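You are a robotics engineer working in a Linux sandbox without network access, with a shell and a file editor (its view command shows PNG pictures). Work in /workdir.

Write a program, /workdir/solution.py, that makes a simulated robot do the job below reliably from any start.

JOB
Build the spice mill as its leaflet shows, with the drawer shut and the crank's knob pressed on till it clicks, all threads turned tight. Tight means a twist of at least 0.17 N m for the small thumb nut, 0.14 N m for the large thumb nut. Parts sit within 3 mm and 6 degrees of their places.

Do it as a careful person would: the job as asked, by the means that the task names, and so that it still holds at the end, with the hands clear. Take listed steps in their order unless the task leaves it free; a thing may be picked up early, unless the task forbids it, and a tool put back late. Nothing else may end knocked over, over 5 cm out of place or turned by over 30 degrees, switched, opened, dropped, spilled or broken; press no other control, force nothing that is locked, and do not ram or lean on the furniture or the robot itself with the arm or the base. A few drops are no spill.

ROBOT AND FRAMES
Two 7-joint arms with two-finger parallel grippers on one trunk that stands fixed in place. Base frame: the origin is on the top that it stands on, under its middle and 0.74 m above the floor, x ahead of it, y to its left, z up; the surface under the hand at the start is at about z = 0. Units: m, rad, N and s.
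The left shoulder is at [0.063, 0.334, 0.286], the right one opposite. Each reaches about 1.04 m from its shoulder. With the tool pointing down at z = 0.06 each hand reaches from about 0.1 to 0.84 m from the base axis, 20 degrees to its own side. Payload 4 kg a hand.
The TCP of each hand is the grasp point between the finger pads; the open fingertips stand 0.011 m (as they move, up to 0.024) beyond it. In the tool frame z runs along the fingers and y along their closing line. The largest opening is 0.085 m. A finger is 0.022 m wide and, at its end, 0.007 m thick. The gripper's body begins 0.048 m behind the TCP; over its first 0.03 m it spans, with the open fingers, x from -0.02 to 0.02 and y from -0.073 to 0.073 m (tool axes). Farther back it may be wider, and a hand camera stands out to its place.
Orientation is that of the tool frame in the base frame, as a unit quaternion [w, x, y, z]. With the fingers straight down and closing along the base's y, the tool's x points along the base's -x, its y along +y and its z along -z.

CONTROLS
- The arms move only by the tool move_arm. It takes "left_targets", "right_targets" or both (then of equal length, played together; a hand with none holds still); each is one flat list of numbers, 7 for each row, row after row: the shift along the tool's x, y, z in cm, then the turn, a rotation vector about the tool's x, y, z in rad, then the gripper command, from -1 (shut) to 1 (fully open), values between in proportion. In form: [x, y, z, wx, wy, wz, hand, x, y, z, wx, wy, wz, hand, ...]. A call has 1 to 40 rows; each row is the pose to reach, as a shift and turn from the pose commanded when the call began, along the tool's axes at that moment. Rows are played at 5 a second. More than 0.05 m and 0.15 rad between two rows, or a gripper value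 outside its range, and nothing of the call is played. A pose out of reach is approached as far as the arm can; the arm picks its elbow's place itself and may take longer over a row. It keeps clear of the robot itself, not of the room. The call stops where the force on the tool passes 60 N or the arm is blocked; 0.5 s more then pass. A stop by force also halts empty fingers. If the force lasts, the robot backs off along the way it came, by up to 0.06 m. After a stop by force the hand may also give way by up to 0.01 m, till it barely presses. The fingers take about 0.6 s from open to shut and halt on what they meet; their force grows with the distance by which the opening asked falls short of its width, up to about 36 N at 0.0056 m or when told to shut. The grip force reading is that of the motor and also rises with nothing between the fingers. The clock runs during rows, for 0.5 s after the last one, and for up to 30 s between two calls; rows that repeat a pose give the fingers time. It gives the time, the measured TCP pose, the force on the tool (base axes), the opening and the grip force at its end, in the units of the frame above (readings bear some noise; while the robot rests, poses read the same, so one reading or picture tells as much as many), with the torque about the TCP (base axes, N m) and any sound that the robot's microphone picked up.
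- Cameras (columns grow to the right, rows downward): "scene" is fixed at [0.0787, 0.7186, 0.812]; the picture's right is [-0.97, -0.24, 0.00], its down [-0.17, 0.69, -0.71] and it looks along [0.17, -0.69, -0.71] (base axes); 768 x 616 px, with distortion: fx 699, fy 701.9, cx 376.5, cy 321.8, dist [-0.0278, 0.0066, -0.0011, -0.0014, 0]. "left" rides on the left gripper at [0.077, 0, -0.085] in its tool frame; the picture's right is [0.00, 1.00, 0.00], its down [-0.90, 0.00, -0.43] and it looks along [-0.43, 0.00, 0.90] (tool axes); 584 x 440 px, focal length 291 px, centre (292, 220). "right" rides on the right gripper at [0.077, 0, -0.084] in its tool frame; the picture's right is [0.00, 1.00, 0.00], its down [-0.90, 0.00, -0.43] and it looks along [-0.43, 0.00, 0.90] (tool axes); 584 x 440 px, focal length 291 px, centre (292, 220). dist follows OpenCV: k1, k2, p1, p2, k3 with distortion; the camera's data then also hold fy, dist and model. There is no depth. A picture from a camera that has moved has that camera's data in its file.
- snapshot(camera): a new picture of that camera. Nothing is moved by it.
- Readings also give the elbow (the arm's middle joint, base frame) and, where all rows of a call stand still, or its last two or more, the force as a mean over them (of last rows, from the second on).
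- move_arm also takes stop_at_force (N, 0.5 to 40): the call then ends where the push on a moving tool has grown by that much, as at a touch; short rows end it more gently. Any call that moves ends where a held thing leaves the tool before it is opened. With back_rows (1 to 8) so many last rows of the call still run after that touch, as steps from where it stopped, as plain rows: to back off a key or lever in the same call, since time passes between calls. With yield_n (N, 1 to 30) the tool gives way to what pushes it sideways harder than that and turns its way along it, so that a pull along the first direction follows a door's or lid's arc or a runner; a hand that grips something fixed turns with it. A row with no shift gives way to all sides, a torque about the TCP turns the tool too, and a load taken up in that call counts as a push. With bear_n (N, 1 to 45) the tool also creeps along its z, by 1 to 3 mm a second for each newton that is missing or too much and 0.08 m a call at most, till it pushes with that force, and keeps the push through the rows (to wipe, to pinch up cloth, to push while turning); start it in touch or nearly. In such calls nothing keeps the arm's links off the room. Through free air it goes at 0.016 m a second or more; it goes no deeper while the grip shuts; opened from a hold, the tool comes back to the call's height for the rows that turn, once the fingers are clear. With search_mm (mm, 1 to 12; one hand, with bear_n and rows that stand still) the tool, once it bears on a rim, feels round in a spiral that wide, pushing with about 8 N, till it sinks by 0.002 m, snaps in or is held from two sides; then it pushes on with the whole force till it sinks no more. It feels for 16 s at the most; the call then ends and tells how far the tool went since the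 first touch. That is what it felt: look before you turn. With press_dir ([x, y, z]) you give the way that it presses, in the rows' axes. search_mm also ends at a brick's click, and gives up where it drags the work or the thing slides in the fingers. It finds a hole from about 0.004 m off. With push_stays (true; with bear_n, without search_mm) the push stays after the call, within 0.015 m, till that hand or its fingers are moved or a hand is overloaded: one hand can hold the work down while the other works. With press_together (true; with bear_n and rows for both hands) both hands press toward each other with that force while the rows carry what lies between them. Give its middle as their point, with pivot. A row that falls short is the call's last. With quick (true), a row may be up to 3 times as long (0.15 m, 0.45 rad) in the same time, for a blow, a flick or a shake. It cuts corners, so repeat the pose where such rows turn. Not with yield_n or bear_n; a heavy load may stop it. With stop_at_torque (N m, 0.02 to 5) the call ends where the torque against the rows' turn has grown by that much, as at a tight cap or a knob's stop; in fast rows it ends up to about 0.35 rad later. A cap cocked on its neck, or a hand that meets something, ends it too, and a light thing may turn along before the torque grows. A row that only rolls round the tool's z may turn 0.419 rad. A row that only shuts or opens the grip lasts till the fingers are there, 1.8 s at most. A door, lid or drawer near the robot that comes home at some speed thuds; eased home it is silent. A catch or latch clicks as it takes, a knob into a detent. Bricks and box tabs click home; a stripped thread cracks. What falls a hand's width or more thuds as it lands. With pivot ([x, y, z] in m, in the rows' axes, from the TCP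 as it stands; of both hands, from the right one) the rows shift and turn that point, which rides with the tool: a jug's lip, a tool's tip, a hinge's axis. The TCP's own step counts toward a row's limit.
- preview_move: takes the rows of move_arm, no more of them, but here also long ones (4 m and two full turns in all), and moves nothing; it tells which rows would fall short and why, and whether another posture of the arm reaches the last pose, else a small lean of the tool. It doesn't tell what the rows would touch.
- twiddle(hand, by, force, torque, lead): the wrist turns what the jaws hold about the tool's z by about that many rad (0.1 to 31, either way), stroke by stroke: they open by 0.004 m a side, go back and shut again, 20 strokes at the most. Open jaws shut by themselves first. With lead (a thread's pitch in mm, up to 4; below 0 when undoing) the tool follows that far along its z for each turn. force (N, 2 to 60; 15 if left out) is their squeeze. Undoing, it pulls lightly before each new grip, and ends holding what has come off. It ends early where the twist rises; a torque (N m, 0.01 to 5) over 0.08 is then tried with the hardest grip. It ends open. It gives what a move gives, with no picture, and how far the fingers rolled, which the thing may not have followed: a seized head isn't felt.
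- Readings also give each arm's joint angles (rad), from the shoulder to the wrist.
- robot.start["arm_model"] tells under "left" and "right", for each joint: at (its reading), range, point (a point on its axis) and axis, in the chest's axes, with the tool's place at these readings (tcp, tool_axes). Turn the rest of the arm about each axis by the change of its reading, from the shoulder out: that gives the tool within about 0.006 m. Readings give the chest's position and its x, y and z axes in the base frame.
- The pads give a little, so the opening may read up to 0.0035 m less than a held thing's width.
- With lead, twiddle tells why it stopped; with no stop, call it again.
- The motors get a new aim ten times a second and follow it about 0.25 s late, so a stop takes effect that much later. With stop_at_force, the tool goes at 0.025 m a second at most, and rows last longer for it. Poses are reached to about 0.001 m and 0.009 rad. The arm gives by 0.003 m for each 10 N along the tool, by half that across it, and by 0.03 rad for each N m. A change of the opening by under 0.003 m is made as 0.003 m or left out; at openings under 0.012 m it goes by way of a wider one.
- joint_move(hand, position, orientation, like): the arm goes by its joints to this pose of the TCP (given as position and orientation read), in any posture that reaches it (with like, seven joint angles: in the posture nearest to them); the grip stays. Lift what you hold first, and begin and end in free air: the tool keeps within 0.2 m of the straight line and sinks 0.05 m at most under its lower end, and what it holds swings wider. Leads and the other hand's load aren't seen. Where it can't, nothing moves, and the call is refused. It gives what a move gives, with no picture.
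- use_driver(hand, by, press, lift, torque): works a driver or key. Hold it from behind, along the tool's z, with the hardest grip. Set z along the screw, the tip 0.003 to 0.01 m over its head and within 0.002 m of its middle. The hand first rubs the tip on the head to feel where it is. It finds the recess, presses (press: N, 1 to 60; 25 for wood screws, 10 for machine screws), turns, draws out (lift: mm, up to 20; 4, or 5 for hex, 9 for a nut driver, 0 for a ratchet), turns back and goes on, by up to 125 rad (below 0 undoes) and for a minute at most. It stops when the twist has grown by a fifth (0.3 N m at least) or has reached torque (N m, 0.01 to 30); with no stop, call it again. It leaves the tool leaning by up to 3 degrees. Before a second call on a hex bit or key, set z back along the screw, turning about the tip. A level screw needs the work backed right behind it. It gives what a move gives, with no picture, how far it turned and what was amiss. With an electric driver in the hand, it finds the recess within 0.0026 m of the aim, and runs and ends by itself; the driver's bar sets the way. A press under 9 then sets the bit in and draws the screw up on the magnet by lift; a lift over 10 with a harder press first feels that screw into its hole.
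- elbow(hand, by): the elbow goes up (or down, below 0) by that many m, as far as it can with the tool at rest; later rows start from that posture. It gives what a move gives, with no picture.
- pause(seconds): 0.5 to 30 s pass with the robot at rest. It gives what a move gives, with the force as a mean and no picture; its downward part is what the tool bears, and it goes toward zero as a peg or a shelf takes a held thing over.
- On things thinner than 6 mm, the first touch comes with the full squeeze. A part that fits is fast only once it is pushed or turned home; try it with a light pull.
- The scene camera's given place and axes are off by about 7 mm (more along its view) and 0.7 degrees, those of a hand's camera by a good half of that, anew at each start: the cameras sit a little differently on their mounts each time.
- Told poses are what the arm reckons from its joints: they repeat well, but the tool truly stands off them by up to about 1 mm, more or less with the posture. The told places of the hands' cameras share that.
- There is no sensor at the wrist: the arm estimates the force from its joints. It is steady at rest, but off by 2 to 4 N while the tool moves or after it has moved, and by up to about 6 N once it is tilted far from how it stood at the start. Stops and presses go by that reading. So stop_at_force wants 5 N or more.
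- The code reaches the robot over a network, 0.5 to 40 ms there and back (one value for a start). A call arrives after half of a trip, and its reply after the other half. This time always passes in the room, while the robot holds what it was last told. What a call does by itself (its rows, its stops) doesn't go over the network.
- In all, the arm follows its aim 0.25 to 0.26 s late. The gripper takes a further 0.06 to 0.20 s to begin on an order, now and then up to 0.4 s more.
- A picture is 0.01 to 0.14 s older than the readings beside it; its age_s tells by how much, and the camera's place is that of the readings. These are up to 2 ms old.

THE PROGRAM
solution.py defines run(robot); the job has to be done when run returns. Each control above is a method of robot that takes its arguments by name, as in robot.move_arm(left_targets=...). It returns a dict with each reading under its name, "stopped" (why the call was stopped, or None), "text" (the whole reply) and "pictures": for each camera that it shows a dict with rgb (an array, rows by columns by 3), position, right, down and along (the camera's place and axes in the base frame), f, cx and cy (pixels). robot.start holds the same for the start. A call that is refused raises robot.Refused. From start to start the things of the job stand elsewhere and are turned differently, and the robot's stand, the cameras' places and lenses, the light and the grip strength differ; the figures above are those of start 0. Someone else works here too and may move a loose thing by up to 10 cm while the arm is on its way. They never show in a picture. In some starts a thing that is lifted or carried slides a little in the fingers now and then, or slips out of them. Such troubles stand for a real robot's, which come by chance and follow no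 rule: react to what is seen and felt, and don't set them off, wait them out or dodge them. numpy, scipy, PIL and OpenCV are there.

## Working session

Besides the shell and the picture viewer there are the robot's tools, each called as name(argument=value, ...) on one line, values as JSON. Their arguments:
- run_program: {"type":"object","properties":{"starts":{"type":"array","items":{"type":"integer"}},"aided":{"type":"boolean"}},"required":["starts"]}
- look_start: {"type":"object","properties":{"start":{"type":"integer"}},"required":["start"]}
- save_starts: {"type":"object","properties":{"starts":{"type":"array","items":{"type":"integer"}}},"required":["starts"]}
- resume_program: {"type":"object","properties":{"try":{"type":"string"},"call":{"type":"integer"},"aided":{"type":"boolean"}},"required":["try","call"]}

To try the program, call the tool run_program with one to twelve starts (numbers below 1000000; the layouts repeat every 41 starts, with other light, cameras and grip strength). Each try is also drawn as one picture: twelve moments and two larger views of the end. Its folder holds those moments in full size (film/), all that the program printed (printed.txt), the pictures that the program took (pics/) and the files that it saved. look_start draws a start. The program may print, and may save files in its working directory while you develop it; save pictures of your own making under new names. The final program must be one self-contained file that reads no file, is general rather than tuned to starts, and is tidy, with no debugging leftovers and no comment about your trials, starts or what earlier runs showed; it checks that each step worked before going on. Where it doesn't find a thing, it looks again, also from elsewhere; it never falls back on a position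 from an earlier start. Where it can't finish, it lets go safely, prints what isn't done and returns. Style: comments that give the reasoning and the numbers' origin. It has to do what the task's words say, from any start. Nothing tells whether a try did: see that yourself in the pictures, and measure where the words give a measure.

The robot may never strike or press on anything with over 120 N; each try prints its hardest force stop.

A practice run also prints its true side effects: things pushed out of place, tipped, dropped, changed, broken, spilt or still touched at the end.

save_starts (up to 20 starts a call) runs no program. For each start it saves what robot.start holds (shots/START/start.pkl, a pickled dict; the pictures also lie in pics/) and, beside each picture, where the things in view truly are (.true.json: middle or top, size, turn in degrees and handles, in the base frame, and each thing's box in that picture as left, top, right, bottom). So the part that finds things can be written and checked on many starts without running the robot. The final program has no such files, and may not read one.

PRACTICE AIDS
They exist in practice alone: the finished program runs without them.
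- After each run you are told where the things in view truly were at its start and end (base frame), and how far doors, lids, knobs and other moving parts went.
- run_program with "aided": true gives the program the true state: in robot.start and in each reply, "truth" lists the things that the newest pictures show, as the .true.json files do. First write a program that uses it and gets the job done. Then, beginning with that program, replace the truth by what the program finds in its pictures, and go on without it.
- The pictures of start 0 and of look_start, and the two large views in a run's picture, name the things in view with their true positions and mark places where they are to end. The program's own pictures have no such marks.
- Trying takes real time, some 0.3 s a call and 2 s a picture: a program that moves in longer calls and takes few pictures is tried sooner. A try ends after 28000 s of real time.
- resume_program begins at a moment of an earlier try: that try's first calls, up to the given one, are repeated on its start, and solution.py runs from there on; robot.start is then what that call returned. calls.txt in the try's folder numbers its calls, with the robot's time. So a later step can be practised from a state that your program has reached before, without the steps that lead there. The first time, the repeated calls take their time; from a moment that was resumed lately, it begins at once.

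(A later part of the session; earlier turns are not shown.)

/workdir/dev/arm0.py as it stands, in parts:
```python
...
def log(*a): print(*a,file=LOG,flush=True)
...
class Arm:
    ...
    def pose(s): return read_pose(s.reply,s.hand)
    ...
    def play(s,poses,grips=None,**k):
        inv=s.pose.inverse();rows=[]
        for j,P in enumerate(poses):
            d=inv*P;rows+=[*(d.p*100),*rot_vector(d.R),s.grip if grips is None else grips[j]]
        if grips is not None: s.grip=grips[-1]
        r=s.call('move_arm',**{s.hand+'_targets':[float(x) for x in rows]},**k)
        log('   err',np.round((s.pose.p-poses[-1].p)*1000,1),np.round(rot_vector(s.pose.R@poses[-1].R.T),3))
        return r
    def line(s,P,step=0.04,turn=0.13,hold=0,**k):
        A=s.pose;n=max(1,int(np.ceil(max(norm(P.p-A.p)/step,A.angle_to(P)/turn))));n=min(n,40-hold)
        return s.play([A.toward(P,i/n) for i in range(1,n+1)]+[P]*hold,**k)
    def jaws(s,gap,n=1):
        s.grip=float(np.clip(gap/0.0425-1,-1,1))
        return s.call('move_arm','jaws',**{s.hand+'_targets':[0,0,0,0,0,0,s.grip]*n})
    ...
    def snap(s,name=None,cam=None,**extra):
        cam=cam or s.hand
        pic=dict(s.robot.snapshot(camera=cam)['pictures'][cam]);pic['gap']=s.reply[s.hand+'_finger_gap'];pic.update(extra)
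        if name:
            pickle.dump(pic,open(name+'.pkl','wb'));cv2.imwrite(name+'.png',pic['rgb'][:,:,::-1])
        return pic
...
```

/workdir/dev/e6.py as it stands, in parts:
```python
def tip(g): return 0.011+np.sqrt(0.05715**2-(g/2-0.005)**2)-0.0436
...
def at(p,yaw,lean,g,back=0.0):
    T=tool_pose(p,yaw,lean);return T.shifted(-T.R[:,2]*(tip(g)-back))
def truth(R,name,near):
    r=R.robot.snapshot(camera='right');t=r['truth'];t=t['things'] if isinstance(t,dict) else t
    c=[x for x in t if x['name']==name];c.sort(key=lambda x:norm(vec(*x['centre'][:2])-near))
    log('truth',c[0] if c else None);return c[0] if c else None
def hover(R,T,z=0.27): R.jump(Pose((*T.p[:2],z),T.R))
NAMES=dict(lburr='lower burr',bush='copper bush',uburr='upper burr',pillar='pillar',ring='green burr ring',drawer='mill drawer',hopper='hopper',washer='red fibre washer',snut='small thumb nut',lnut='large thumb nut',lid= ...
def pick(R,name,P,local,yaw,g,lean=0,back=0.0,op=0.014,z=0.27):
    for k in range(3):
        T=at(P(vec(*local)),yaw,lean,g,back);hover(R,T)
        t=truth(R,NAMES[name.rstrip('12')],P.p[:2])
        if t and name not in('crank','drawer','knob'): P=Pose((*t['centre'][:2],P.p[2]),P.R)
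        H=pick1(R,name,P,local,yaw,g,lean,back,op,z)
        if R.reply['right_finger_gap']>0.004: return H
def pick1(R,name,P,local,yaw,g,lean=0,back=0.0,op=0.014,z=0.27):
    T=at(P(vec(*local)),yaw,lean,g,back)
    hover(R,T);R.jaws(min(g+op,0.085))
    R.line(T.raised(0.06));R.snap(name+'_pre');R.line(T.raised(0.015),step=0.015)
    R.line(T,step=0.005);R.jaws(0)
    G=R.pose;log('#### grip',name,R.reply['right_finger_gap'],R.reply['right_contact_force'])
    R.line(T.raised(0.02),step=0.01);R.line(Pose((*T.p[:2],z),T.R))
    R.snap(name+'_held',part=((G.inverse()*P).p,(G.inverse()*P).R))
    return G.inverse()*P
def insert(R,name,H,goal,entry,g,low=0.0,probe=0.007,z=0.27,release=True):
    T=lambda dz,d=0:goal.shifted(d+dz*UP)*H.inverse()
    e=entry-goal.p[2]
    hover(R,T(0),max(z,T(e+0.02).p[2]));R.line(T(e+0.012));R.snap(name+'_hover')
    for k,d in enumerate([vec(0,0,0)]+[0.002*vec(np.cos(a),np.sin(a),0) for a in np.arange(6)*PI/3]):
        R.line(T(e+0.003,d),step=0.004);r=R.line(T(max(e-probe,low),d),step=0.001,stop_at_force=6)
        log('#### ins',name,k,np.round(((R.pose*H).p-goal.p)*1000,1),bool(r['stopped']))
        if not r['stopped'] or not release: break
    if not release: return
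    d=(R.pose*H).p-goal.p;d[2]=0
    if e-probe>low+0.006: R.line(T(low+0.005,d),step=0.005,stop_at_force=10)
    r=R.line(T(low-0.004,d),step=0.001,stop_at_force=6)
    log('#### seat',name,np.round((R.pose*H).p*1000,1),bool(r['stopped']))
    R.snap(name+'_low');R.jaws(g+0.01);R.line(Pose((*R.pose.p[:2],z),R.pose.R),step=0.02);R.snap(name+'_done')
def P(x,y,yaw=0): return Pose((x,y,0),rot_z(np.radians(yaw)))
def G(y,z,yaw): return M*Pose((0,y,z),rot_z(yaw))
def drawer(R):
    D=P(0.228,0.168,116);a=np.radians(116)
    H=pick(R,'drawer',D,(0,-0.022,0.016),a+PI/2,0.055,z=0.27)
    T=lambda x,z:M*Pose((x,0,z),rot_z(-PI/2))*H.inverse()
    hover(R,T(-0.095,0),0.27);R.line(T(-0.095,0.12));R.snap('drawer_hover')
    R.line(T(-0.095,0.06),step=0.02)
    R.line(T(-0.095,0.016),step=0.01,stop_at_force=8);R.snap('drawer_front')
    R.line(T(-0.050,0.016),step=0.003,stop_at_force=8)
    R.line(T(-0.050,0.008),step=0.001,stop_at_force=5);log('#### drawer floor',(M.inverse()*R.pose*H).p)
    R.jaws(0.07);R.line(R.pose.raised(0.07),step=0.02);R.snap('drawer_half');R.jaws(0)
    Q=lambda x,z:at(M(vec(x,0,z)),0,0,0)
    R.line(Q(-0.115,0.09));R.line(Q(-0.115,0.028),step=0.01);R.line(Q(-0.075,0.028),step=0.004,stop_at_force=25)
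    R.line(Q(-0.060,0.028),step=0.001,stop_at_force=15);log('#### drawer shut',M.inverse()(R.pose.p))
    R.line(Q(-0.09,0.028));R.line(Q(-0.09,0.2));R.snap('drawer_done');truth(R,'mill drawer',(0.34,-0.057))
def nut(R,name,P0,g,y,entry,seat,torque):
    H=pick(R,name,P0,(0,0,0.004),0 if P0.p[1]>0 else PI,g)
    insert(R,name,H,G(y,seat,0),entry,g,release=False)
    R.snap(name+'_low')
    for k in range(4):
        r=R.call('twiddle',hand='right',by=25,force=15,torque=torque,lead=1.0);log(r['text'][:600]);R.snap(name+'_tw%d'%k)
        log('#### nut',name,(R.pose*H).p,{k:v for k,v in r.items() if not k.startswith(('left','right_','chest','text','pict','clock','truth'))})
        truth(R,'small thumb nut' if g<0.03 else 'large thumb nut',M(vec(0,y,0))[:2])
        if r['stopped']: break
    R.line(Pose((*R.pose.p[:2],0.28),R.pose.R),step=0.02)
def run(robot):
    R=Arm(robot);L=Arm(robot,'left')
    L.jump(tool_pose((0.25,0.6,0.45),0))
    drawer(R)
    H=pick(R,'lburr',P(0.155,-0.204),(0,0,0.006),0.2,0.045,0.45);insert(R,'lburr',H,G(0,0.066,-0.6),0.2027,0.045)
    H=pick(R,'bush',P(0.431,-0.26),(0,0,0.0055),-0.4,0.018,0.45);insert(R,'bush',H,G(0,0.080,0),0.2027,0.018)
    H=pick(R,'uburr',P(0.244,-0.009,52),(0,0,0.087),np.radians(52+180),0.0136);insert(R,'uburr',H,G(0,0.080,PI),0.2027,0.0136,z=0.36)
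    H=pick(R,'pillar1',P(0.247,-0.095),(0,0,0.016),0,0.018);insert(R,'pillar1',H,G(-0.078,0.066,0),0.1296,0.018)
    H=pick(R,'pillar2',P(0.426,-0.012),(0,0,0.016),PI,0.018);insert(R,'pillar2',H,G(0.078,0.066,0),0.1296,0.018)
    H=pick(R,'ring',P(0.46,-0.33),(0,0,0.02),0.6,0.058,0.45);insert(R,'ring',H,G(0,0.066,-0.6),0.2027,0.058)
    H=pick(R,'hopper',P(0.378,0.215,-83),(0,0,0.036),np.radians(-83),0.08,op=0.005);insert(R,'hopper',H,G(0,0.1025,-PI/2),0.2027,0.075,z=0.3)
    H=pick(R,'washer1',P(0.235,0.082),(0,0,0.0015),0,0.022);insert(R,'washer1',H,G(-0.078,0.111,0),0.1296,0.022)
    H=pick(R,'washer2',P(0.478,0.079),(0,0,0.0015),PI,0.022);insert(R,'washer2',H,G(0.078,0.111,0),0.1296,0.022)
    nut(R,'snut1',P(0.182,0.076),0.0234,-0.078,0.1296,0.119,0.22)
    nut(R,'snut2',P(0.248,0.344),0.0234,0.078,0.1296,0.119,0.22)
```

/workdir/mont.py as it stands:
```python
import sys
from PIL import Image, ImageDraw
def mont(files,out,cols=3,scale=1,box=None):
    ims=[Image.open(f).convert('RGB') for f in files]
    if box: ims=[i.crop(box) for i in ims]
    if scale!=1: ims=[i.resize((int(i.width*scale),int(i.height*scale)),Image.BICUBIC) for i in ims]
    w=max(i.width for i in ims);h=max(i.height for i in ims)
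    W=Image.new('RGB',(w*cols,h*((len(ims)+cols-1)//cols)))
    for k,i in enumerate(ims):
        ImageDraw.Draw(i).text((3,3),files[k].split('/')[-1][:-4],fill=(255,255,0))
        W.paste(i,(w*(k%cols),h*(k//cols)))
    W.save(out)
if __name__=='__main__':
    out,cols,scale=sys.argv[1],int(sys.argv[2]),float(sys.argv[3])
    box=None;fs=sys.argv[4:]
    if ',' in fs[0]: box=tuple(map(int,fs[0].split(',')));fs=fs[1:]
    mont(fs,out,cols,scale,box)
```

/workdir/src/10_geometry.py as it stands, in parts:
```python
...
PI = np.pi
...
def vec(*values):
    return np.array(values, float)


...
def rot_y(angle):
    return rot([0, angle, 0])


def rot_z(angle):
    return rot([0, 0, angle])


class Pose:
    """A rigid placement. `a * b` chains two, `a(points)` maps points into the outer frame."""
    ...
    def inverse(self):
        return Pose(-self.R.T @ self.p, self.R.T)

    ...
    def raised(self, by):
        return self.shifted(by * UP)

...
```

run_program(starts=[0], aided=true)

```text
start 0: the program crashed; ended at 416 s after 263 calls; force stops 0; side effects: none; picture: runs/011_start0/film.png
truly, at the start (base frame, m): mill drawer middle [0.228, 0.168, 0.019], turned 116.0 degrees; lower burr middle [0.155, -0.204, 0.007], turned 97.0 degrees; copper bush middle [0.431, -0.26, 0.005], turned 90.0 degrees; upper burr middle [0.244, -0.009, 0.051], turned 142.0 degrees; green burr ring middle [0.46, -0.33, 0.018], turned -109.0 degrees; hopper middle [0.378, 0.215, 0.023], turned -83.0 degrees; pillar middle [0.426, -0.012, 0.018], turned 20.0 degrees; red fibre washer middle [0.235, 0.082, 0.004], turned -166.0 degrees; pillar middle [0.247, -0.095, 0.018], turned -42.0 degrees; red fibre washer middle [0.478, 0.079, 0.004],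 turned -12.0 degrees; hopper lid middle [0.448, -0.121, 0.011], turned -146.0 degrees; crank middle [0.366, -0.284, 0.014], turned 71.0 degrees; steel collar middle [0.249, -0.28, 0.004], turned -37.0 degrees; small thumb nut middle [0.182, 0.076, 0.007], turned 83.0 degrees; small thumb nut middle [0.248, 0.344, 0.007], turned 76.0 degrees; large thumb nut middle [0.251, -0.157, 0.007], turned -129.0 degrees
truly, at the end (base frame, m): mill drawer middle [0.347, -0.1, 0.109], turned -91.0 degrees; lower burr middle [0.345, -0.057, 0.073], turned 62.0 degrees; copper bush middle [0.345, -0.057, 0.085], turned 92.0 degrees; upper burr middle [0.345, -0.056, 0.132], turned -88.0 degrees; green burr ring middle [0.346, -0.055, 0.14], turned -150.0 degrees; hopper middle [0.379, 0.22, 0.023], turned -89.0 degrees; pillar middle [0.344, 0.021, 0.084], turned 19.0 degrees; red fibre washer middle [0.345, -0.135, 0.116], turned -144.0 degrees; pillar middle [0.345, -0.136, 0.084], turned -46.0 degrees; red fibre washer middle [0.345, 0.021, 0.107], turned -6.0 degrees; hopper lid middle [0.448, -0.121, 0.011], turned -146.0 degrees; crank middle [0.366, -0.284, 0.014], turned 71.0 degrees; steel collar middle [0.249, -0.28, 0.004], turned -37.0 degrees; small thumb nut middle [0.361, -0.212, 0.007], turned 170.0 degrees; small thumb nut middle [0.248, 0.344, 0.007], turned 76.0 degrees; large thumb nut middle [0.251, -0.157, 0.007], turned -129.0 degrees
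Traceback (most recent call last):
  File "solution.py", line 288, in run
    nut(R,'snut2',P(0.248,0.344),0.0234,0.078,0.1296,0.119,0.22)
    ~~~^^^^^^^^^^^^^^^^^^^^^^^^^^^^^^^^^^^^^^^^^^^^^^^^^^^^^^^^^
  File "solution.py", line 265, in nut
    H=pick(R,name,P0,(0,0,0.004),0 if P0.p[1]>0 else PI,g)
  File "solution.py", line 220, in pick
    T=at(P(vec(*local)),yaw,lean,g,back);hover(R,T)
                                         ~~~~~^^^^^
  File "solution.py", line 216, in hover
    def hover(R,T,z=0.27): R.jump(Pose((*T.p[:2],z),T.R))
                           ~~~~~~^^^^^^^^^^^^^^^^^^^^^^^^
  File "solution.py", line 193, in jump
    r=s.call('joint_move',hand=s.hand,position=[float(v) for v in P.p],orientation=[float(v) for v in (w,x,y,z)],**k)
  File "solution.py", line 172, in call
    r=s.reply=getattr(s.robot,name)(**k);h=s.hand
              ~~~~~~~~~~~~~~~~~~~~~^^^^^
Refused: it found no way there; nothing moved
```

```bash
cd /workdir; grep -E '####' runs/011_start0/log.txt | cut -c1-400; grep -iE 'sound|hear|thud|click|held' runs/011_start0/log.txt | cut -c1-400; ls runs/011_start0/*.png | wc -l
```

```text
#### grip drawer 0.0554 [1.2, -1.4, 2.9]
#### drawer floor [-0.0921 -0.0001  0.0454]
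#### drawer shut [-0.0593 -0.0001  0.052 ]
#### grip lburr 0.0449 [1.3, 0.1, 2.6]
#### ins lburr 0 [  0.1   0.4 129.6] False
#### seat lburr [343.9 -56.9  66. ] True
#### grip bush 0.0175 [-0.8, -0.6, 4.5]
#### ins bush 0 [  0.8  -0.3 116.1] False
#### seat bush [344.5 -56.9  79.9] True
#### grip uburr 0.0139 [-0.9, -0.8, 0.5]
#### ins uburr 0 [  0.4  -1.  115.2] False
#### seat uburr [343.3 -56.5  81.4] True
#### grip pillar1 0.0211 [-0.3, -1.1, 2.3]
#### ins pillar1 0 [ 1.3  1.6 57.6] False
#### seat pillar1 [ 345.2 -132.8   96.1] True
#### grip pillar2 0.0175 [-0.4, -0.5, 0.7]
#### ins pillar2 0 [ 1.1 -0.3 57.1] False
#### seat pillar2 [344.6  21.   66.1] True
#### grip ring 0.0571 [-0.5, 0.3, 2.4]
#### ins ring 0 [ -0.4  -0.  128.5] False
#### seat ring [344.1 -56.8 132.4] True
#### grip hopper 0.0799 [1.5, 0.3, 2.8]
#### ins hopper 0 [ 0.1  0.  93.1] False
#### seat hopper [344.4 -56.9 177.3] True
#### grip washer1 0.0211 [-0.8, -0.4, -0.4]
#### ins washer1 0 [ 0.7  0.6 11.5] False
#### seat washer1 [ 344.7 -134.3  110.8] True
#### grip washer2 0.0215 [1.3, -0.7, 1.5]
#### ins washer2 0 [ 0.5  0.4 12. ] False
#### seat washer2 [344.5  21.5 105.9] False
#### grip snut1 0.0231 [-0.4, -0.2, 1.3]
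#### ins snut1 0 [1.3 0.2 8. ] True
#### nut snut1 [ 0.3405 -0.1349  0.1261] {'stopped': 'the grip shut on nothing', 'fingers rolled': 5.411, 'strokes': 2}
move_arm  {} t 289.6 p [0.3777, 0.2143, 0.2698] st stopped in row 6 (right hand): the held thing left the tool; the commanded pose is now the measured one F [-1.1, -1.3, 3.0] [0.07, -0.01, 0.07] gap 0.029 0.0 q [ 1.03  0.85 -0.03  0.68  0.02  1.61  0.64] {'heard': 'thud'}
57
```

```bash
cd /workdir && python3 mont.py v/a.png 4 0.75 runs/011_start0/{drawer_pre,drawer_held,drawer_hover,drawer_front,drawer_half,drawer_done,bush_low,uburr_held,uburr_low,ring_low,hopper_pre,hopper_held}.png; grep -v '^   ' runs/011_start0/log.txt | cut -c1-330 | sed -n '10,30p'
```

```text
#### grip drawer 0.0554 [1.2, -1.4, 2.9]
move_arm  {} t 32.3 p [0.2476, 0.1782, 0.0558] st None F [-0.5, -0.6, 1.0] [0.08, -0.03, 0.06] gap 0.0554 35.5 q [ 1.21  0.82 -0.01  1.48  0.01  0.85 -0.77] {}
move_arm  {} t 34.2 p [0.2472, 0.1767, 0.271] st None F [-0.1, 0.4, -1.6] [0.03, 0.11, -0.02] gap 0.0554 35.8 q [ 1.2   0.58 -0.02  1.17  0.01  1.39 -0.76] {}
joint_move  {} t 43.2 p [0.2265, -0.0573, 0.2704] st None F [2.4, 0.6, 0.1] [0.01, 0.46, -0.04] gap 0.0554 35.9 q [ 0.95  0.08 -0.07  1.9  -0.    1.17  2.13] {}
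move_arm  {} t 44.4 p [0.2257, -0.0564, 0.1556] st None F [1.8, 1.1, 1.2] [-0.13, 0.31, 0.06] gap 0.0554 35.2 q [ 0.98  0.25 -0.04  2.14  0.    0.75  2.13] {}
move_arm  {} t 45.5 p [0.2265, -0.0575, 0.0959] st None F [-0.3, 0.4, 2.2] [-0.08, -0.01, 0.11] gap 0.0554 35.9 q [ 0.98  0.39 -0.04  2.22  0.03  0.54  2.1 ] {}
move_arm  {'stop_at_force': 8} t 47.1 p [0.2269, -0.0576, 0.0808] st stopped in row 3 (right hand): the force on the tool changed by as much as was asked; the commanded pose now lies on the row's line, as far along as the tool got F [0.7, -1.2, -0.4] [0.2, 0.09, -0.08] gap 0.0554 35.7 q [ 0.97  0.43 -0.05  2.23  0.04  0.48  2.1 
move_arm  {'stop_at_force': 8} t 48.3 p [0.2288, -0.058, 0.0811] st stopped in row 3 (right hand): the force on the tool changed by as much as was asked; the commanded pose now lies on the row's line, as far along as the tool got F [-0.6, -0.6, 4.4] [0.06, 0.09, -0.01] gap 0.0554 36.1 q [ 0.95  0.43 -0.06  2.23  0.03  0.48  2.12
move_arm  {'stop_at_force': 5} t 49.5 p [0.2289, -0.0576, 0.0813] st stopped in row 3 (right hand): the force on the tool changed by as much as was asked; the commanded pose now lies on the row's line, as far along as the tool got F [1.9, -1.3, 3.1] [0.22, 0.29, -0.11] gap 0.0554 35.4 q [ 0.96  0.43 -0.06  2.24  0.04  0.48  2.1 
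#### drawer floor [-0.0921 -0.0001  0.0454]
move_arm jaws {} t 50.4 p [0.228, -0.0579, 0.08] st None F [-0.9, 1.4, 1.5] [-0.11, 0.21, 0.25] gap 0.07 0.1 q [ 0.96  0.43 -0.06  2.23  0.04  0.49  2.1 ] {}
move_arm  {} t 51.7 p [0.2285, -0.0576, 0.1505] st None F [2.3, 0.5, -1.3] [-0.02, 0.32, -0.17] gap 0.07 0.0 q [ 0.94  0.27 -0.09  2.14  0.03  0.74  2.1 ] {}
move_arm jaws {} t 53.0 p [0.2284, -0.0576, 0.1503] st None F [1.9, 0.4, -1.1] [-0.01, 0.26, -0.18] gap 0.0 28.5 q [ 0.94  0.27 -0.09  2.14  0.03  0.74  2.1 ] {}
move_arm  {} t 53.8 p [0.2283, -0.0577, 0.1137] st None F [0.2, -0.2, 1.8] [0.03, 0.14, 0.05] gap 0.0 29.0 q [ 0.94  0.35 -0.09  2.19  0.05  0.61  2.08] {}
move_arm  {} t 55.7 p [0.2299, -0.0567, 0.0527] st None F [-1.0, 2.1, 2.4] [-0.2, -0.11, 0.15] gap 0.0 29.2 q [ 0.98  0.51 -0.05  2.26  0.07  0.37  2.06] {}
move_arm  {'stop_at_force': 25} t 58.2 p [0.2681, -0.0563, 0.0523] st None F [-2.3, -1.5, 1.0] [0.22, -0.33, 0.11] gap 0.0 29.3 q [ 0.86  0.54 -0.07  2.18  0.09  0.42  2.14] {}
move_arm  {'stop_at_force': 15} t 61.9 p [0.2846, -0.0572, 0.052] st None F [-2.9, -1.1, -1.4] [-0.04, -0.17, -0.04] gap 0.0 25.9 q [ 0.82  0.55 -0.08  2.14  0.09  0.46  2.17] {}
#### drawer shut [-0.0593 -0.0001  0.052 ]
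move_arm  {} t 62.6 p [0.2538, -0.057, 0.0531] st None F [2.3, 0.0, 2.9] [0.06, 0.28, -0.14] gap 0.0 28.8 q [ 0.89  0.52 -0.08  2.22  0.1   0.4   2.1 ] {}
move_arm  {} t 64.3 p [0.2536, -0.057, 0.2238] st None F [-1.0, 1.5, 0.5] [-0.1, 0.01, -0.21] gap 0.0 29.0 q [ 0.84  0.17 -0.13  1.96  0.03  1.01  2.16] {}
truth {'name': 'mill drawer', 'centre': [0.249, -0.058, 0.019], 'size': [0.056, 0.092, 0.039], 'yaw': -90.0, 'tilt': 0, 'foot_top_z': [0.0, 0.039]}
```

View /workdir/v/a.png

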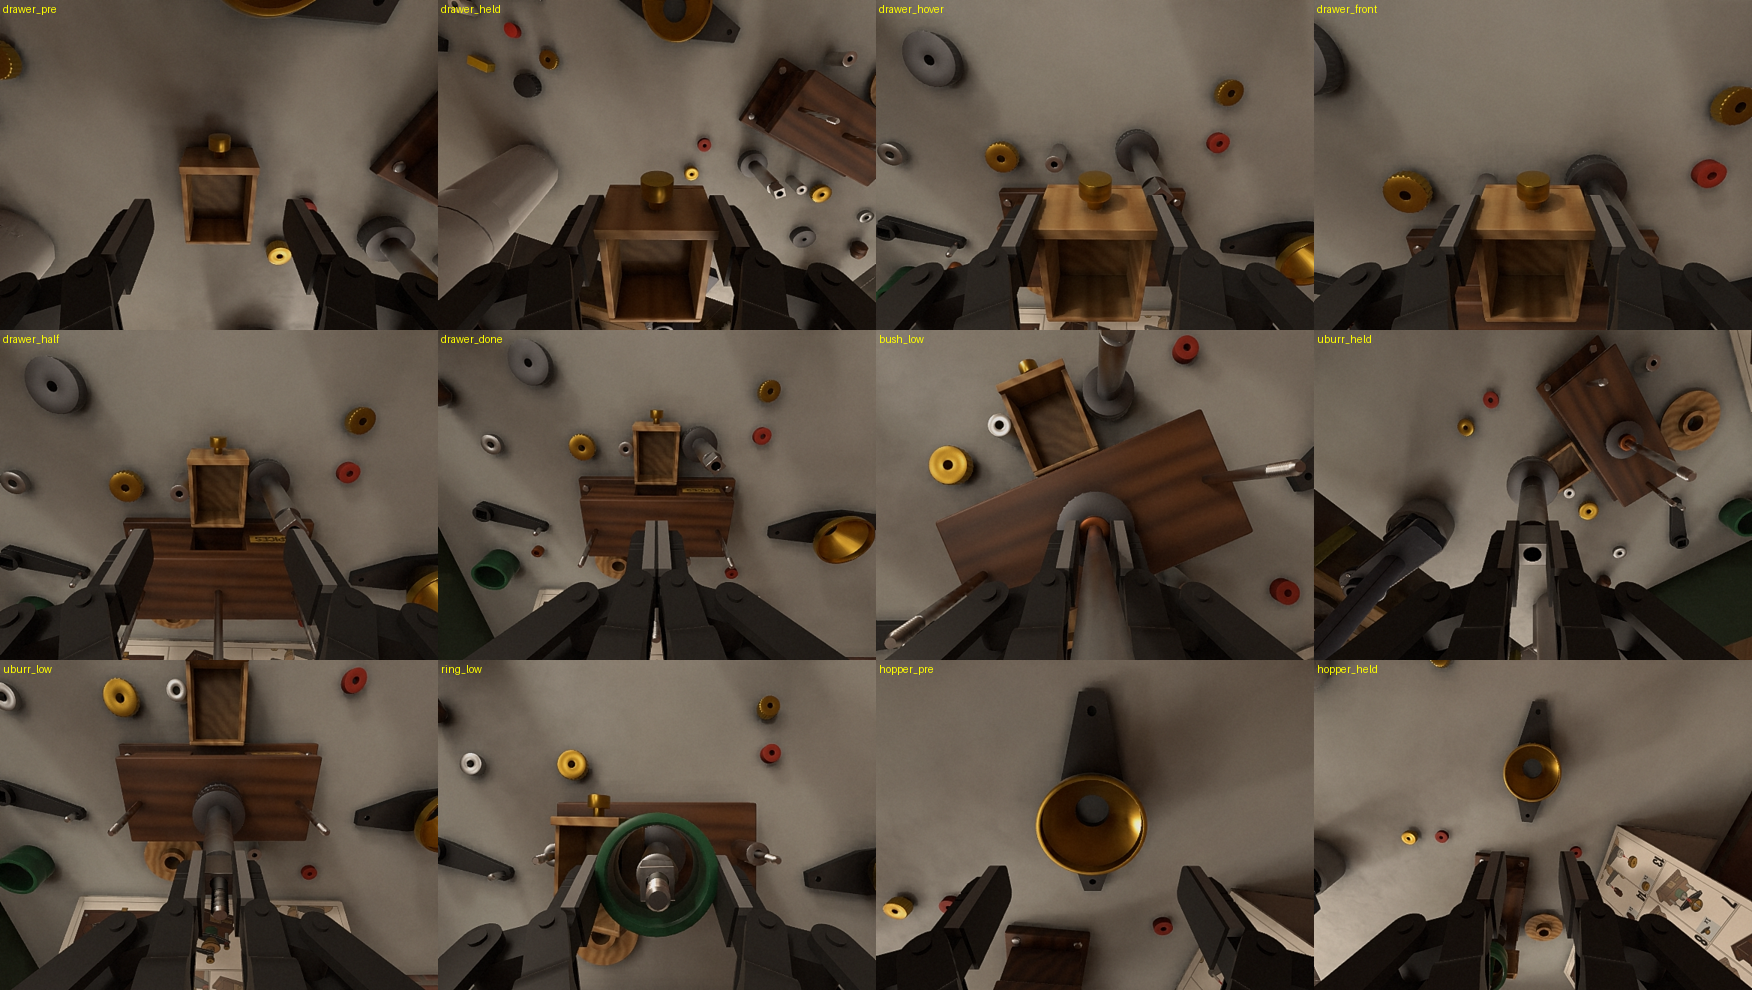

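```bash
cd /workdir
python3 mont.py v/a.png 4 0.75 runs/011_start0/{snut1_held,snut1_hover,snut1_low,snut1_tw0}.png; grep -A8 '^twiddle' runs/011_start0/log.txt | cut -c1-330 | head -3;  grep -B6 '^twiddle' runs/011_start0/log.txt | cut -c1-330; grep -A1 -B1 "^truth" runs/011_start0/log.txt | grep ^truth | tail -2
```

```text
twiddle  {'by': 25, 'force': 15, 'torque': 0.22, 'lead': 1.0} t 414.3 p [0.3407, -0.1351, 0.1541] st the grip shut on nothing F [-0.5, 0.5, 1.4] [0.01, -0.01, 0.11] gap 0.0 28.9 q [ 0.81  0.29  0.26  2.09 -0.11  0.77  0.4 ] {'fingers rolled': 5.411, 'strokes': 2}
clock: 414.3
left_position: [0.2504, 0.6, 0.4501]
   err [-0.6  1.2  0. ] [0.006 0.002 0.003]
move_arm  {} t 388.6 p [0.3444, -0.1345, 0.1604] st None F [-1.2, -1.1, 1.3] [0.18, -0.1, 0.14] gap 0.0231 35.6 q [ 0.57  0.29 -0.04  2.06  0.02  0.79  2.52] {}
   err [ 0.7  0.2 -0.2] [-0.004 -0.    -0.006]
move_arm  {'stop_at_force': 6} t 390.7 p [0.3447, -0.1345, 0.155] st stopped in row 8 (right hand): the force on the tool changed by as much as was asked; the commanded pose now lies on the row's line, as far along as the tool got F [4.3, 2.4, 1.2] [-0.26, 0.15, 0.08] gap 0.0231 35.9 q [ 0.57  0.29 -0.04  2.07  0.03  0.76  2.52]
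   err [1.  0.2 4.4] [ 0.    -0.008  0.   ]
#### ins snut1 0 [1.3 0.2 8. ] True
twiddle  {'by': 25, 'force': 15, 'torque': 0.22, 'lead': 1.0} t 414.3 p [0.3407, -0.1351, 0.1541] st the grip shut on nothing F [-0.5, 0.5, 1.4] [0.01, -0.01, 0.11] gap 0.0 28.9 q [ 0.81  0.29  0.26  2.09 -0.11  0.77  0.4 ] {'fingers rolled': 5.411, 'strokes': 2}
truth {'name': 'small thumb nut', 'centre': [0.182, 0.076, 0.007], 'size': [0.023, 0.023, 0.014], 'yaw': 83.0, 'tilt': 0, 'foot_top_z': [0.0, 0.014]}
truth {'name': 'small thumb nut', 'centre': [0.361, -0.212, 0.007], 'size': [0.023, 0.023, 0.014], 'yaw': 170.0, 'tilt': 0, 'foot_top_z': [0.0, 0.014]}
```

View /workdir/v/a.png

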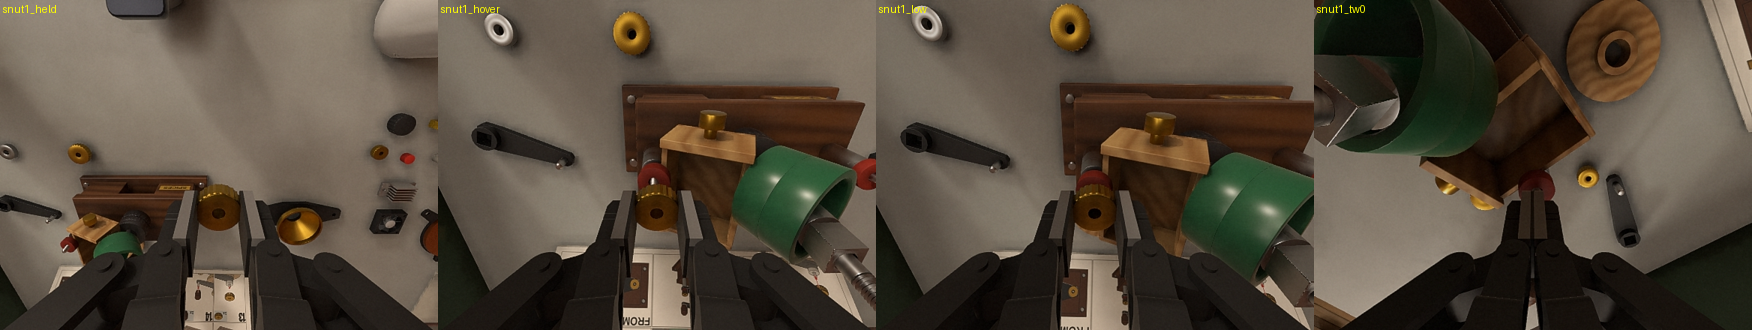

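```bash
cd /workdir && python3 - <<'E'
s=open('dev/e6.py').read()
s=s.replace("    drawer(R)\n    H=pick(R,'lburr'","    H=pick(R,'lburr'")
s=s.replace("(0,0,0.036),np.radians(-83),0.08","(0,0,0.028),np.radians(-83),0.08").replace("0.2027,0.075,z=0.3","0.2027,0.08,z=0.3")
s=s.replace("t=truth(R,NAMES[name.rstrip('12')],P.p[:2])","t=truth(R,NAMES[name.rstrip('12')],P.p[:2]) if k else None")
s=s.replace("R.snap(name+'_pre');","").replace("R.snap(name+'_low');R.jaws","R.jaws").replace("R.snap(name+'_held',part=((G.inverse()*P).p,(G.inverse()*P).R))","")
s=s.replace("    R.snap(name+'_low')\n    for k","""    F=Pose(R.pose.p,R.pose.R)
    for j in range(2):
        R.play([R.pose*Pose((0,0,0),rot_z(0.2*i)) for i in range(1,13)],bear_n=4);log('#### first',(R.pose*H).p,R.reply['right_contact_force'],R.reply['right_ft_torque'])
    r=R.line(R.pose.raised(0.004),step=0.0005,stop_at_force=5);log('#### pull',(R.pose*H).p,r['stopped'],r['right_contact_force'])
    for k""")
s=s.replace("insert(R,name,H,G(y,seat,0),entry,g,release=False)","insert(R,name,H,G(y,seat,0.3 if P0.p[1]>0 else 0.3-PI),entry,g,release=False)").replace("0 if P0.p[1]>0 else PI,g)","0.3 if P0.p[1]>0 else 0.3,g)").replace("0.3 if P0.p[1]>0 else 0.3-PI","0")
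s=s.replace("    nut(R,'snut2',P(0.248,0.344),0.0234,0.078,0.1296,0.119,0.22)\n","""    H=pick(R,'lid',P(0.448,-0.121),(0,0,0.012),PI,0.034);insert(R,'lid',H,G(0,0.1435,0),0.2027,0.034)
    c=P(0.366,-0.284,71)*Pose((-0.0405,0,0))
    H=pick(R,'crank',c,(0.002,0,0.0015),np.radians(71+180),0.029);insert(R,'crank',H,G(0,0.166,-PI/2),0.2027,0.029)
    H=pick(R,'collar',P(0.249,-0.28),(0,0,0.0055),-0.4,0.026,0.45);insert(R,'collar',H,G(0,0.182,0),0.2027,0.026)
    nut(R,'lnut',P(0.251,-0.157),0.0334,0,0.2027,0.19,0.19)
    K=Pose((0.183,-0.325,0.013),rot_z(np.radians(32))@rot_y(PI/2))*Pose((0,0,-0.0175))
    H=pick(R,'knob',K,(0.003,0,0.020),np.radians(32),0.026,PI/4,back=0.008)
    A=G(-0.085,0.174,PI/2);insert(R,'knob',H,A,0.1935,0.026,low=0.008,probe=0.005)
    R.jaws(0);T=at(A(vec(0,0,0.05)),PI/2,0,0);hover(R,T,0.3);R.line(T)
    for f in (10,20,35):
        r=R.line(at(A(vec(0,0,0.02)),PI/2,0,0),step=0.001,stop_at_force=f);log('#### press',f,R.pose.p[2]-tip(0),r['stopped'],r.get('heard'))
    R.line(R.pose.raised(0.08));R.snap('end')
""")
open('dev/e6.py','w').write(s)
E
cat src/10_geometry.py dev/kin.py dev/arm0.py dev/e6.py > solution.py
```

```text
(no output)
```

run_program(starts=[0], aided=true)

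```text
start 0: the program crashed; ended at 115 s after 70 calls; force stops 0; side effects: none; picture: runs/012_start0/film.png
truly, at the start (base frame, m): mill drawer middle [0.228, 0.168, 0.019], turned 116.0 degrees; lower burr middle [0.155, -0.204, 0.007], turned 97.0 degrees; copper bush middle [0.431, -0.26, 0.005], turned 90.0 degrees; upper burr middle [0.244, -0.009, 0.051], turned 142.0 degrees; green burr ring middle [0.46, -0.33, 0.018], turned -109.0 degrees; hopper middle [0.378, 0.215, 0.023], turned -83.0 degrees; pillar middle [0.426, -0.012, 0.018], turned 20.0 degrees; red fibre washer middle [0.235, 0.082, 0.004], turned -166.0 degrees; pillar middle [0.247, -0.095, 0.018], turned -42.0 degrees; red fibre washer middle [0.478, 0.079, 0.004], turned -12.0 degrees; hopper lid middle [0.448, -0.121, 0.011], turned -146.0 degrees; crank middle [0.366, -0.284, 0.014], turned 71.0 degrees; steel collar middle [0.249, -0.28, 0.004], turned -37.0 degrees; small thumb nut middle [0.182, 0.076, 0.007], turned 83.0 degrees; small thumb nut middle [0.248, 0.344, 0.007], turned 76.0 degrees; large thumb nut middle [0.251, -0.157, 0.007], turned -129.0 degrees
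truly, at the end (base frame, m): mill drawer middle [0.228, 0.168, 0.019], turned 116.0 degrees; lower burr middle [0.345, -0.057, 0.073], turned 55.0 degrees; copper bush middle [0.345, -0.057, 0.085], turned 90.0 degrees; upper burr middle [0.156, 0.026, 0.016], turned -12.0 degrees; green burr ring middle [0.46, -0.33, 0.018], turned -109.0 degrees; hopper middle [0.378, 0.215, 0.023], turned -83.0 degrees; pillar middle [0.426, -0.012, 0.018], turned 20.0 degrees; red fibre washer middle [0.235, 0.082, 0.004], turned -166.0 degrees; pillar middle [0.247, -0.095, 0.018], turned -42.0 degrees; red fibre washer middle [0.478, 0.079, 0.004], turned -12.0 degrees; hopper lid middle [0.448, -0.121, 0.011], turned -146.0 degrees; crank middle [0.366, -0.284, 0.014], turned 71.0 degrees; steel collar middle [0.249, -0.28, 0.004], turned -37.0 degrees; small thumb nut middle [0.182, 0.076, 0.007], turned 83.0 degrees; small thumb nut middle [0.248, 0.344, 0.007], turned 76.0 degrees; large thumb nut middle [0.251, -0.157, 0.007], turned -129.0 degrees
Traceback (most recent call last):
  File "solution.py", line 282, in run
    H=pick(R,'uburr',P(0.244,-0.009,52),(0,0,0.087),np.radians(52+180),0.0136);insert(R,'uburr',H,G(0,0.080,PI),0.2027,0.0136,z=0.36)
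                                                                               ~~~~~~^^^^^^^^^^^^^^^^^^^^^^^^^^^^^^^^^^^^^^^^^^^^^^^^
  File "solution.py", line 237, in insert
    hover(R,T(0),max(z,T(e+0.02).p[2]));R.line(T(e+0.012));R.snap(name+'_hover')
            ~^^^
  File "solution.py", line 235, in <lambda>
    T=lambda dz,d=0:goal.shifted(d+dz*UP)*H.inverse()
                                          ^^^^^^^^^
AttributeError: 'NoneType' object has no attribute 'inverse'
```

```bash
cd /workdir; grep -E '####|^truth' runs/012_start0/log.txt | cut -c1-300; grep -iE 'heard|held' runs/012_start0/log.txt | cut -c1-400
```

```text
#### grip lburr 0.0452 [0.2, -2.6, 4.6]
#### ins lburr 0 [ -0.2  -0.1 130.2] False
#### seat lburr [343.6 -57.   66.6] True
#### grip bush 0.0175 [-1.8, -1.7, 1.9]
#### ins bush 0 [ -0.    0.  120.7] True
#### ins bush 1 [  1.6   0.3 116.2] False
#### seat bush [344.8 -56.3  80.2] True
#### grip uburr 0.0139 [-0.5, 0.9, 1.9]
truth {'name': 'upper burr', 'centre': [0.156, 0.026, 0.016], 'size': [0.045, 0.045, 0.102], 'yaw': -11.0, 'tilt': 100, 'foot_top_z': [-0.016, 0.048]}
#### grip uburr 0.0 [-0.5, 1.5, 2.6]
truth {'name': 'upper burr', 'centre': [0.156, 0.026, 0.016], 'size': [0.045, 0.045, 0.102], 'yaw': -12.0, 'tilt': 100, 'foot_top_z': [-0.016, 0.048]}
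#### grip uburr 0.0 [0.9, -1.4, -0.5]
move_arm  {} t 94.6 p [0.2434, -0.009, 0.2702] st stopped in row 4 (right hand): the held thing left the tool; the commanded pose is now the measured one F [2.3, -1.8, -2.7] [0.32, 0.45, -0.08] gap 0.0 28.8 q [ 1.01  0.19 -0.05  1.77  0.01  1.18 -0.16] {'heard': 'thud'}
```

run_program(starts=[41,82,123], aided=true)

```text
start 41: the program ran to its end; ended at 868 s after 310 calls; force stops 0; side effects: none; picture: runs/013_start41/film.png
truly, at the start (base frame, m): mill drawer middle [0.228, 0.168, 0.019], turned 116.0 degrees; lower burr middle [0.155, -0.204, 0.007], turned 97.0 degrees; copper bush middle [0.431, -0.26, 0.005], turned 90.0 degrees; upper burr middle [0.244, -0.009, 0.051], turned 142.0 degrees; green burr ring middle [0.46, -0.331, 0.018], turned -109.0 degrees; hopper middle [0.378, 0.215, 0.023], turned -83.0 degrees; pillar middle [0.426, -0.012, 0.018], turned 20.0 degrees; red fibre washer middle [0.235, 0.082, 0.004], turned -166.0 degrees; pillar middle [0.247, -0.095, 0.018], turned -42.0 degrees; red fibre washer middle [0.478, 0.078, 0.004], turned -12.0 degrees; hopper lid middle [0.448, -0.121, 0.011], turned -147.0 degrees; crank middle [0.366, -0.284, 0.014], turned 71.0 degrees; steel collar middle [0.249, -0.28, 0.004], turned -37.0 degrees; small thumb nut middle [0.182, 0.076, 0.007], turned 83.0 degrees; small thumb nut middle [0.248, 0.344, 0.007], turned 76.0 degrees; large thumb nut middle [0.251, -0.157, 0.007], turned -129.0 degrees
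truly, at the end (base frame, m): mill drawer middle [0.228, 0.168, 0.019], turned 116.0 degrees; copper bush middle [0.345, -0.057, 0.085], turned 87.0 degrees; upper burr middle [0.345, -0.057, 0.132], turned -93.0 degrees; green burr ring middle [0.344, -0.057, 0.084], turned -144.0 degrees; hopper middle [0.345, -0.057, 0.125], turned -90.0 degrees; pillar middle [0.345, 0.021, 0.084], turned 19.0 degrees; red fibre washer middle [0.345, -0.135, 0.114], turned -166.0 degrees; pillar middle [0.345, -0.135, 0.084], turned -43.0 degrees; red fibre washer middle [0.345, 0.021, 0.115], turned -13.0 degrees; hopper lid middle [0.344, -0.057, 0.153], turned -147.0 degrees; crank middle [0.342, -0.098, 0.18], turned -94.0 degrees; steel collar middle [0.345, -0.057, 0.187], turned -45.0 degrees; small thumb nut middle [0.345, -0.135, 0.125], turned 93.0 degrees; small thumb nut middle [0.248, 0.344, 0.007], turned 76.0 degrees; large thumb nut middle [0.345, -0.057, 0.199], turned -121.0 degrees; crank knob middle [0.474, -0.216, 0.013], turned -37.0 degrees

start 82: the program ran to its end; ended at 888 s after 324 calls; force stops 0; side effects: none; picture: runs/013_start82/film.png
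truly, at the start (base frame, m): mill drawer middle [0.228, 0.168, 0.019], turned 116.0 degrees; lower burr middle [0.155, -0.204, 0.007], turned 97.0 degrees; copper bush middle [0.431, -0.26, 0.005], turned 90.0 degrees; upper burr middle [0.244, -0.009, 0.051], turned 142.0 degrees; green burr ring middle [0.46, -0.331, 0.018], turned -109.0 degrees; hopper middle [0.378, 0.215, 0.023], turned -83.0 degrees; pillar middle [0.426, -0.012, 0.018], turned 20.0 degrees; red fibre washer middle [0.235, 0.082, 0.004], turned -166.0 degrees; pillar middle [0.247, -0.095, 0.018], turned -42.0 degrees; red fibre washer middle [0.478, 0.078, 0.004], turned -12.0 degrees; hopper lid middle [0.448, -0.121, 0.011], turned -147.0 degrees; crank middle [0.366, -0.284, 0.014], turned 71.0 degrees; steel collar middle [0.249, -0.28, 0.004], turned -37.0 degrees; small thumb nut middle [0.182, 0.076, 0.007], turned 83.0 degrees; small thumb nut middle [0.248, 0.344, 0.007], turned 76.0 degrees; large thumb nut middle [0.251, -0.157, 0.007], turned -129.0 degrees
truly, at the end (base frame, m): mill drawer middle [0.228, 0.168, 0.019], turned 116.0 degrees; lower burr middle [0.345, -0.057, 0.073], turned 62.0 degrees; copper bush middle [0.345, -0.057, 0.085], turned 93.0 degrees; upper burr middle [0.345, -0.057, 0.132], turned -86.0 degrees; green burr ring middle [0.478, -0.279, 0.018], turned -63.0 degrees; hopper middle [0.344, -0.057, 0.125], turned -90.0 degrees; pillar middle [0.345, 0.021, 0.084], turned 19.0 degrees; red fibre washer middle [0.345, -0.135, 0.114], turned -166.0 degrees; pillar middle [0.344, -0.135, 0.084], turned -43.0 degrees; red fibre washer middle [0.345, 0.021, 0.115], turned -13.0 degrees; hopper lid middle [0.344, -0.057, 0.153], turned -146.0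 degrees; crank middle [0.348, -0.098, 0.18], turned -86.0 degrees; steel collar middle [0.345, -0.057, 0.187], turned -46.0 degrees; small thumb nut middle [0.345, -0.135, 0.125], turned 92.0 degrees; small thumb nut middle [0.248, 0.344, 0.007], turned 76.0 degrees; large thumb nut middle [0.345, -0.057, 0.199], turned -120.0 degrees

start 123: the program ran to its end; ended at 917 s after 342 calls; force stops 0; side effects: none; picture: runs/013_start123/film.png
truly, at the start (base frame, m): mill drawer middle [0.228, 0.168, 0.019], turned 116.0 degrees; lower burr middle [0.155, -0.204, 0.007], turned 97.0 degrees; copper bush middle [0.431, -0.26, 0.005], turned 90.0 degrees; upper burr middle [0.244, -0.009, 0.051], turned 142.0 degrees; green burr ring middle [0.46, -0.331, 0.018], turned -109.0 degrees; hopper middle [0.378, 0.215, 0.023], turned -83.0 degrees; pillar middle [0.426, -0.012, 0.018], turned 20.0 degrees; red fibre washer middle [0.235, 0.082, 0.004], turned -166.0 degrees; pillar middle [0.247, -0.095, 0.018], turned -42.0 degrees; red fibre washer middle [0.478, 0.078, 0.004], turned -12.0 degrees; hopper lid middle [0.448, -0.121, 0.011], turned -147.0 degrees; crank middle [0.366, -0.284, 0.014], turned 71.0 degrees; steel collar middle [0.249, -0.28, 0.004], turned -37.0 degrees; small thumb nut middle [0.182, 0.076, 0.007], turned 83.0 degrees; small thumb nut middle [0.248, 0.344, 0.007], turned 76.0 degrees; large thumb nut middle [0.251, -0.157, 0.007], turned -129.0 degrees
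truly, at the end (base frame, m): mill drawer middle [0.228, 0.168, 0.019], turned 116.0 degrees; copper bush middle [0.345, -0.057, 0.085], turned 90.0 degrees; upper burr middle [0.345, -0.057, 0.132], turned -90.0 degrees; green burr ring middle [0.344, -0.056, 0.084], turned -146.0 degrees; hopper middle [0.344, -0.057, 0.125], turned -90.0 degrees; pillar middle [0.345, 0.021, 0.084], turned 19.0 degrees; red fibre washer middle [0.345, -0.135, 0.114], turned -168.0 degrees; pillar middle [0.345, -0.135, 0.084], turned -45.0 degrees; red fibre washer middle [0.345, 0.02, 0.115], turned -13.0 degrees; hopper lid middle [0.344, -0.057, 0.153], turned -147.0 degrees; crank middle [0.344, -0.098, 0.18], turned -91.0 degrees; steel collar middle [0.345, -0.057, 0.187], turned -44.0 degrees; small thumb nut middle [0.345, -0.135, 0.125], turned 95.0 degrees; small thumb nut middle [0.248, 0.344, 0.007], turned 76.0 degrees; large thumb nut middle [0.345, -0.057, 0.199], turned -121.0 degrees; crank knob middle [0.343, -0.143, 0.19], turned -95.0 degrees
```

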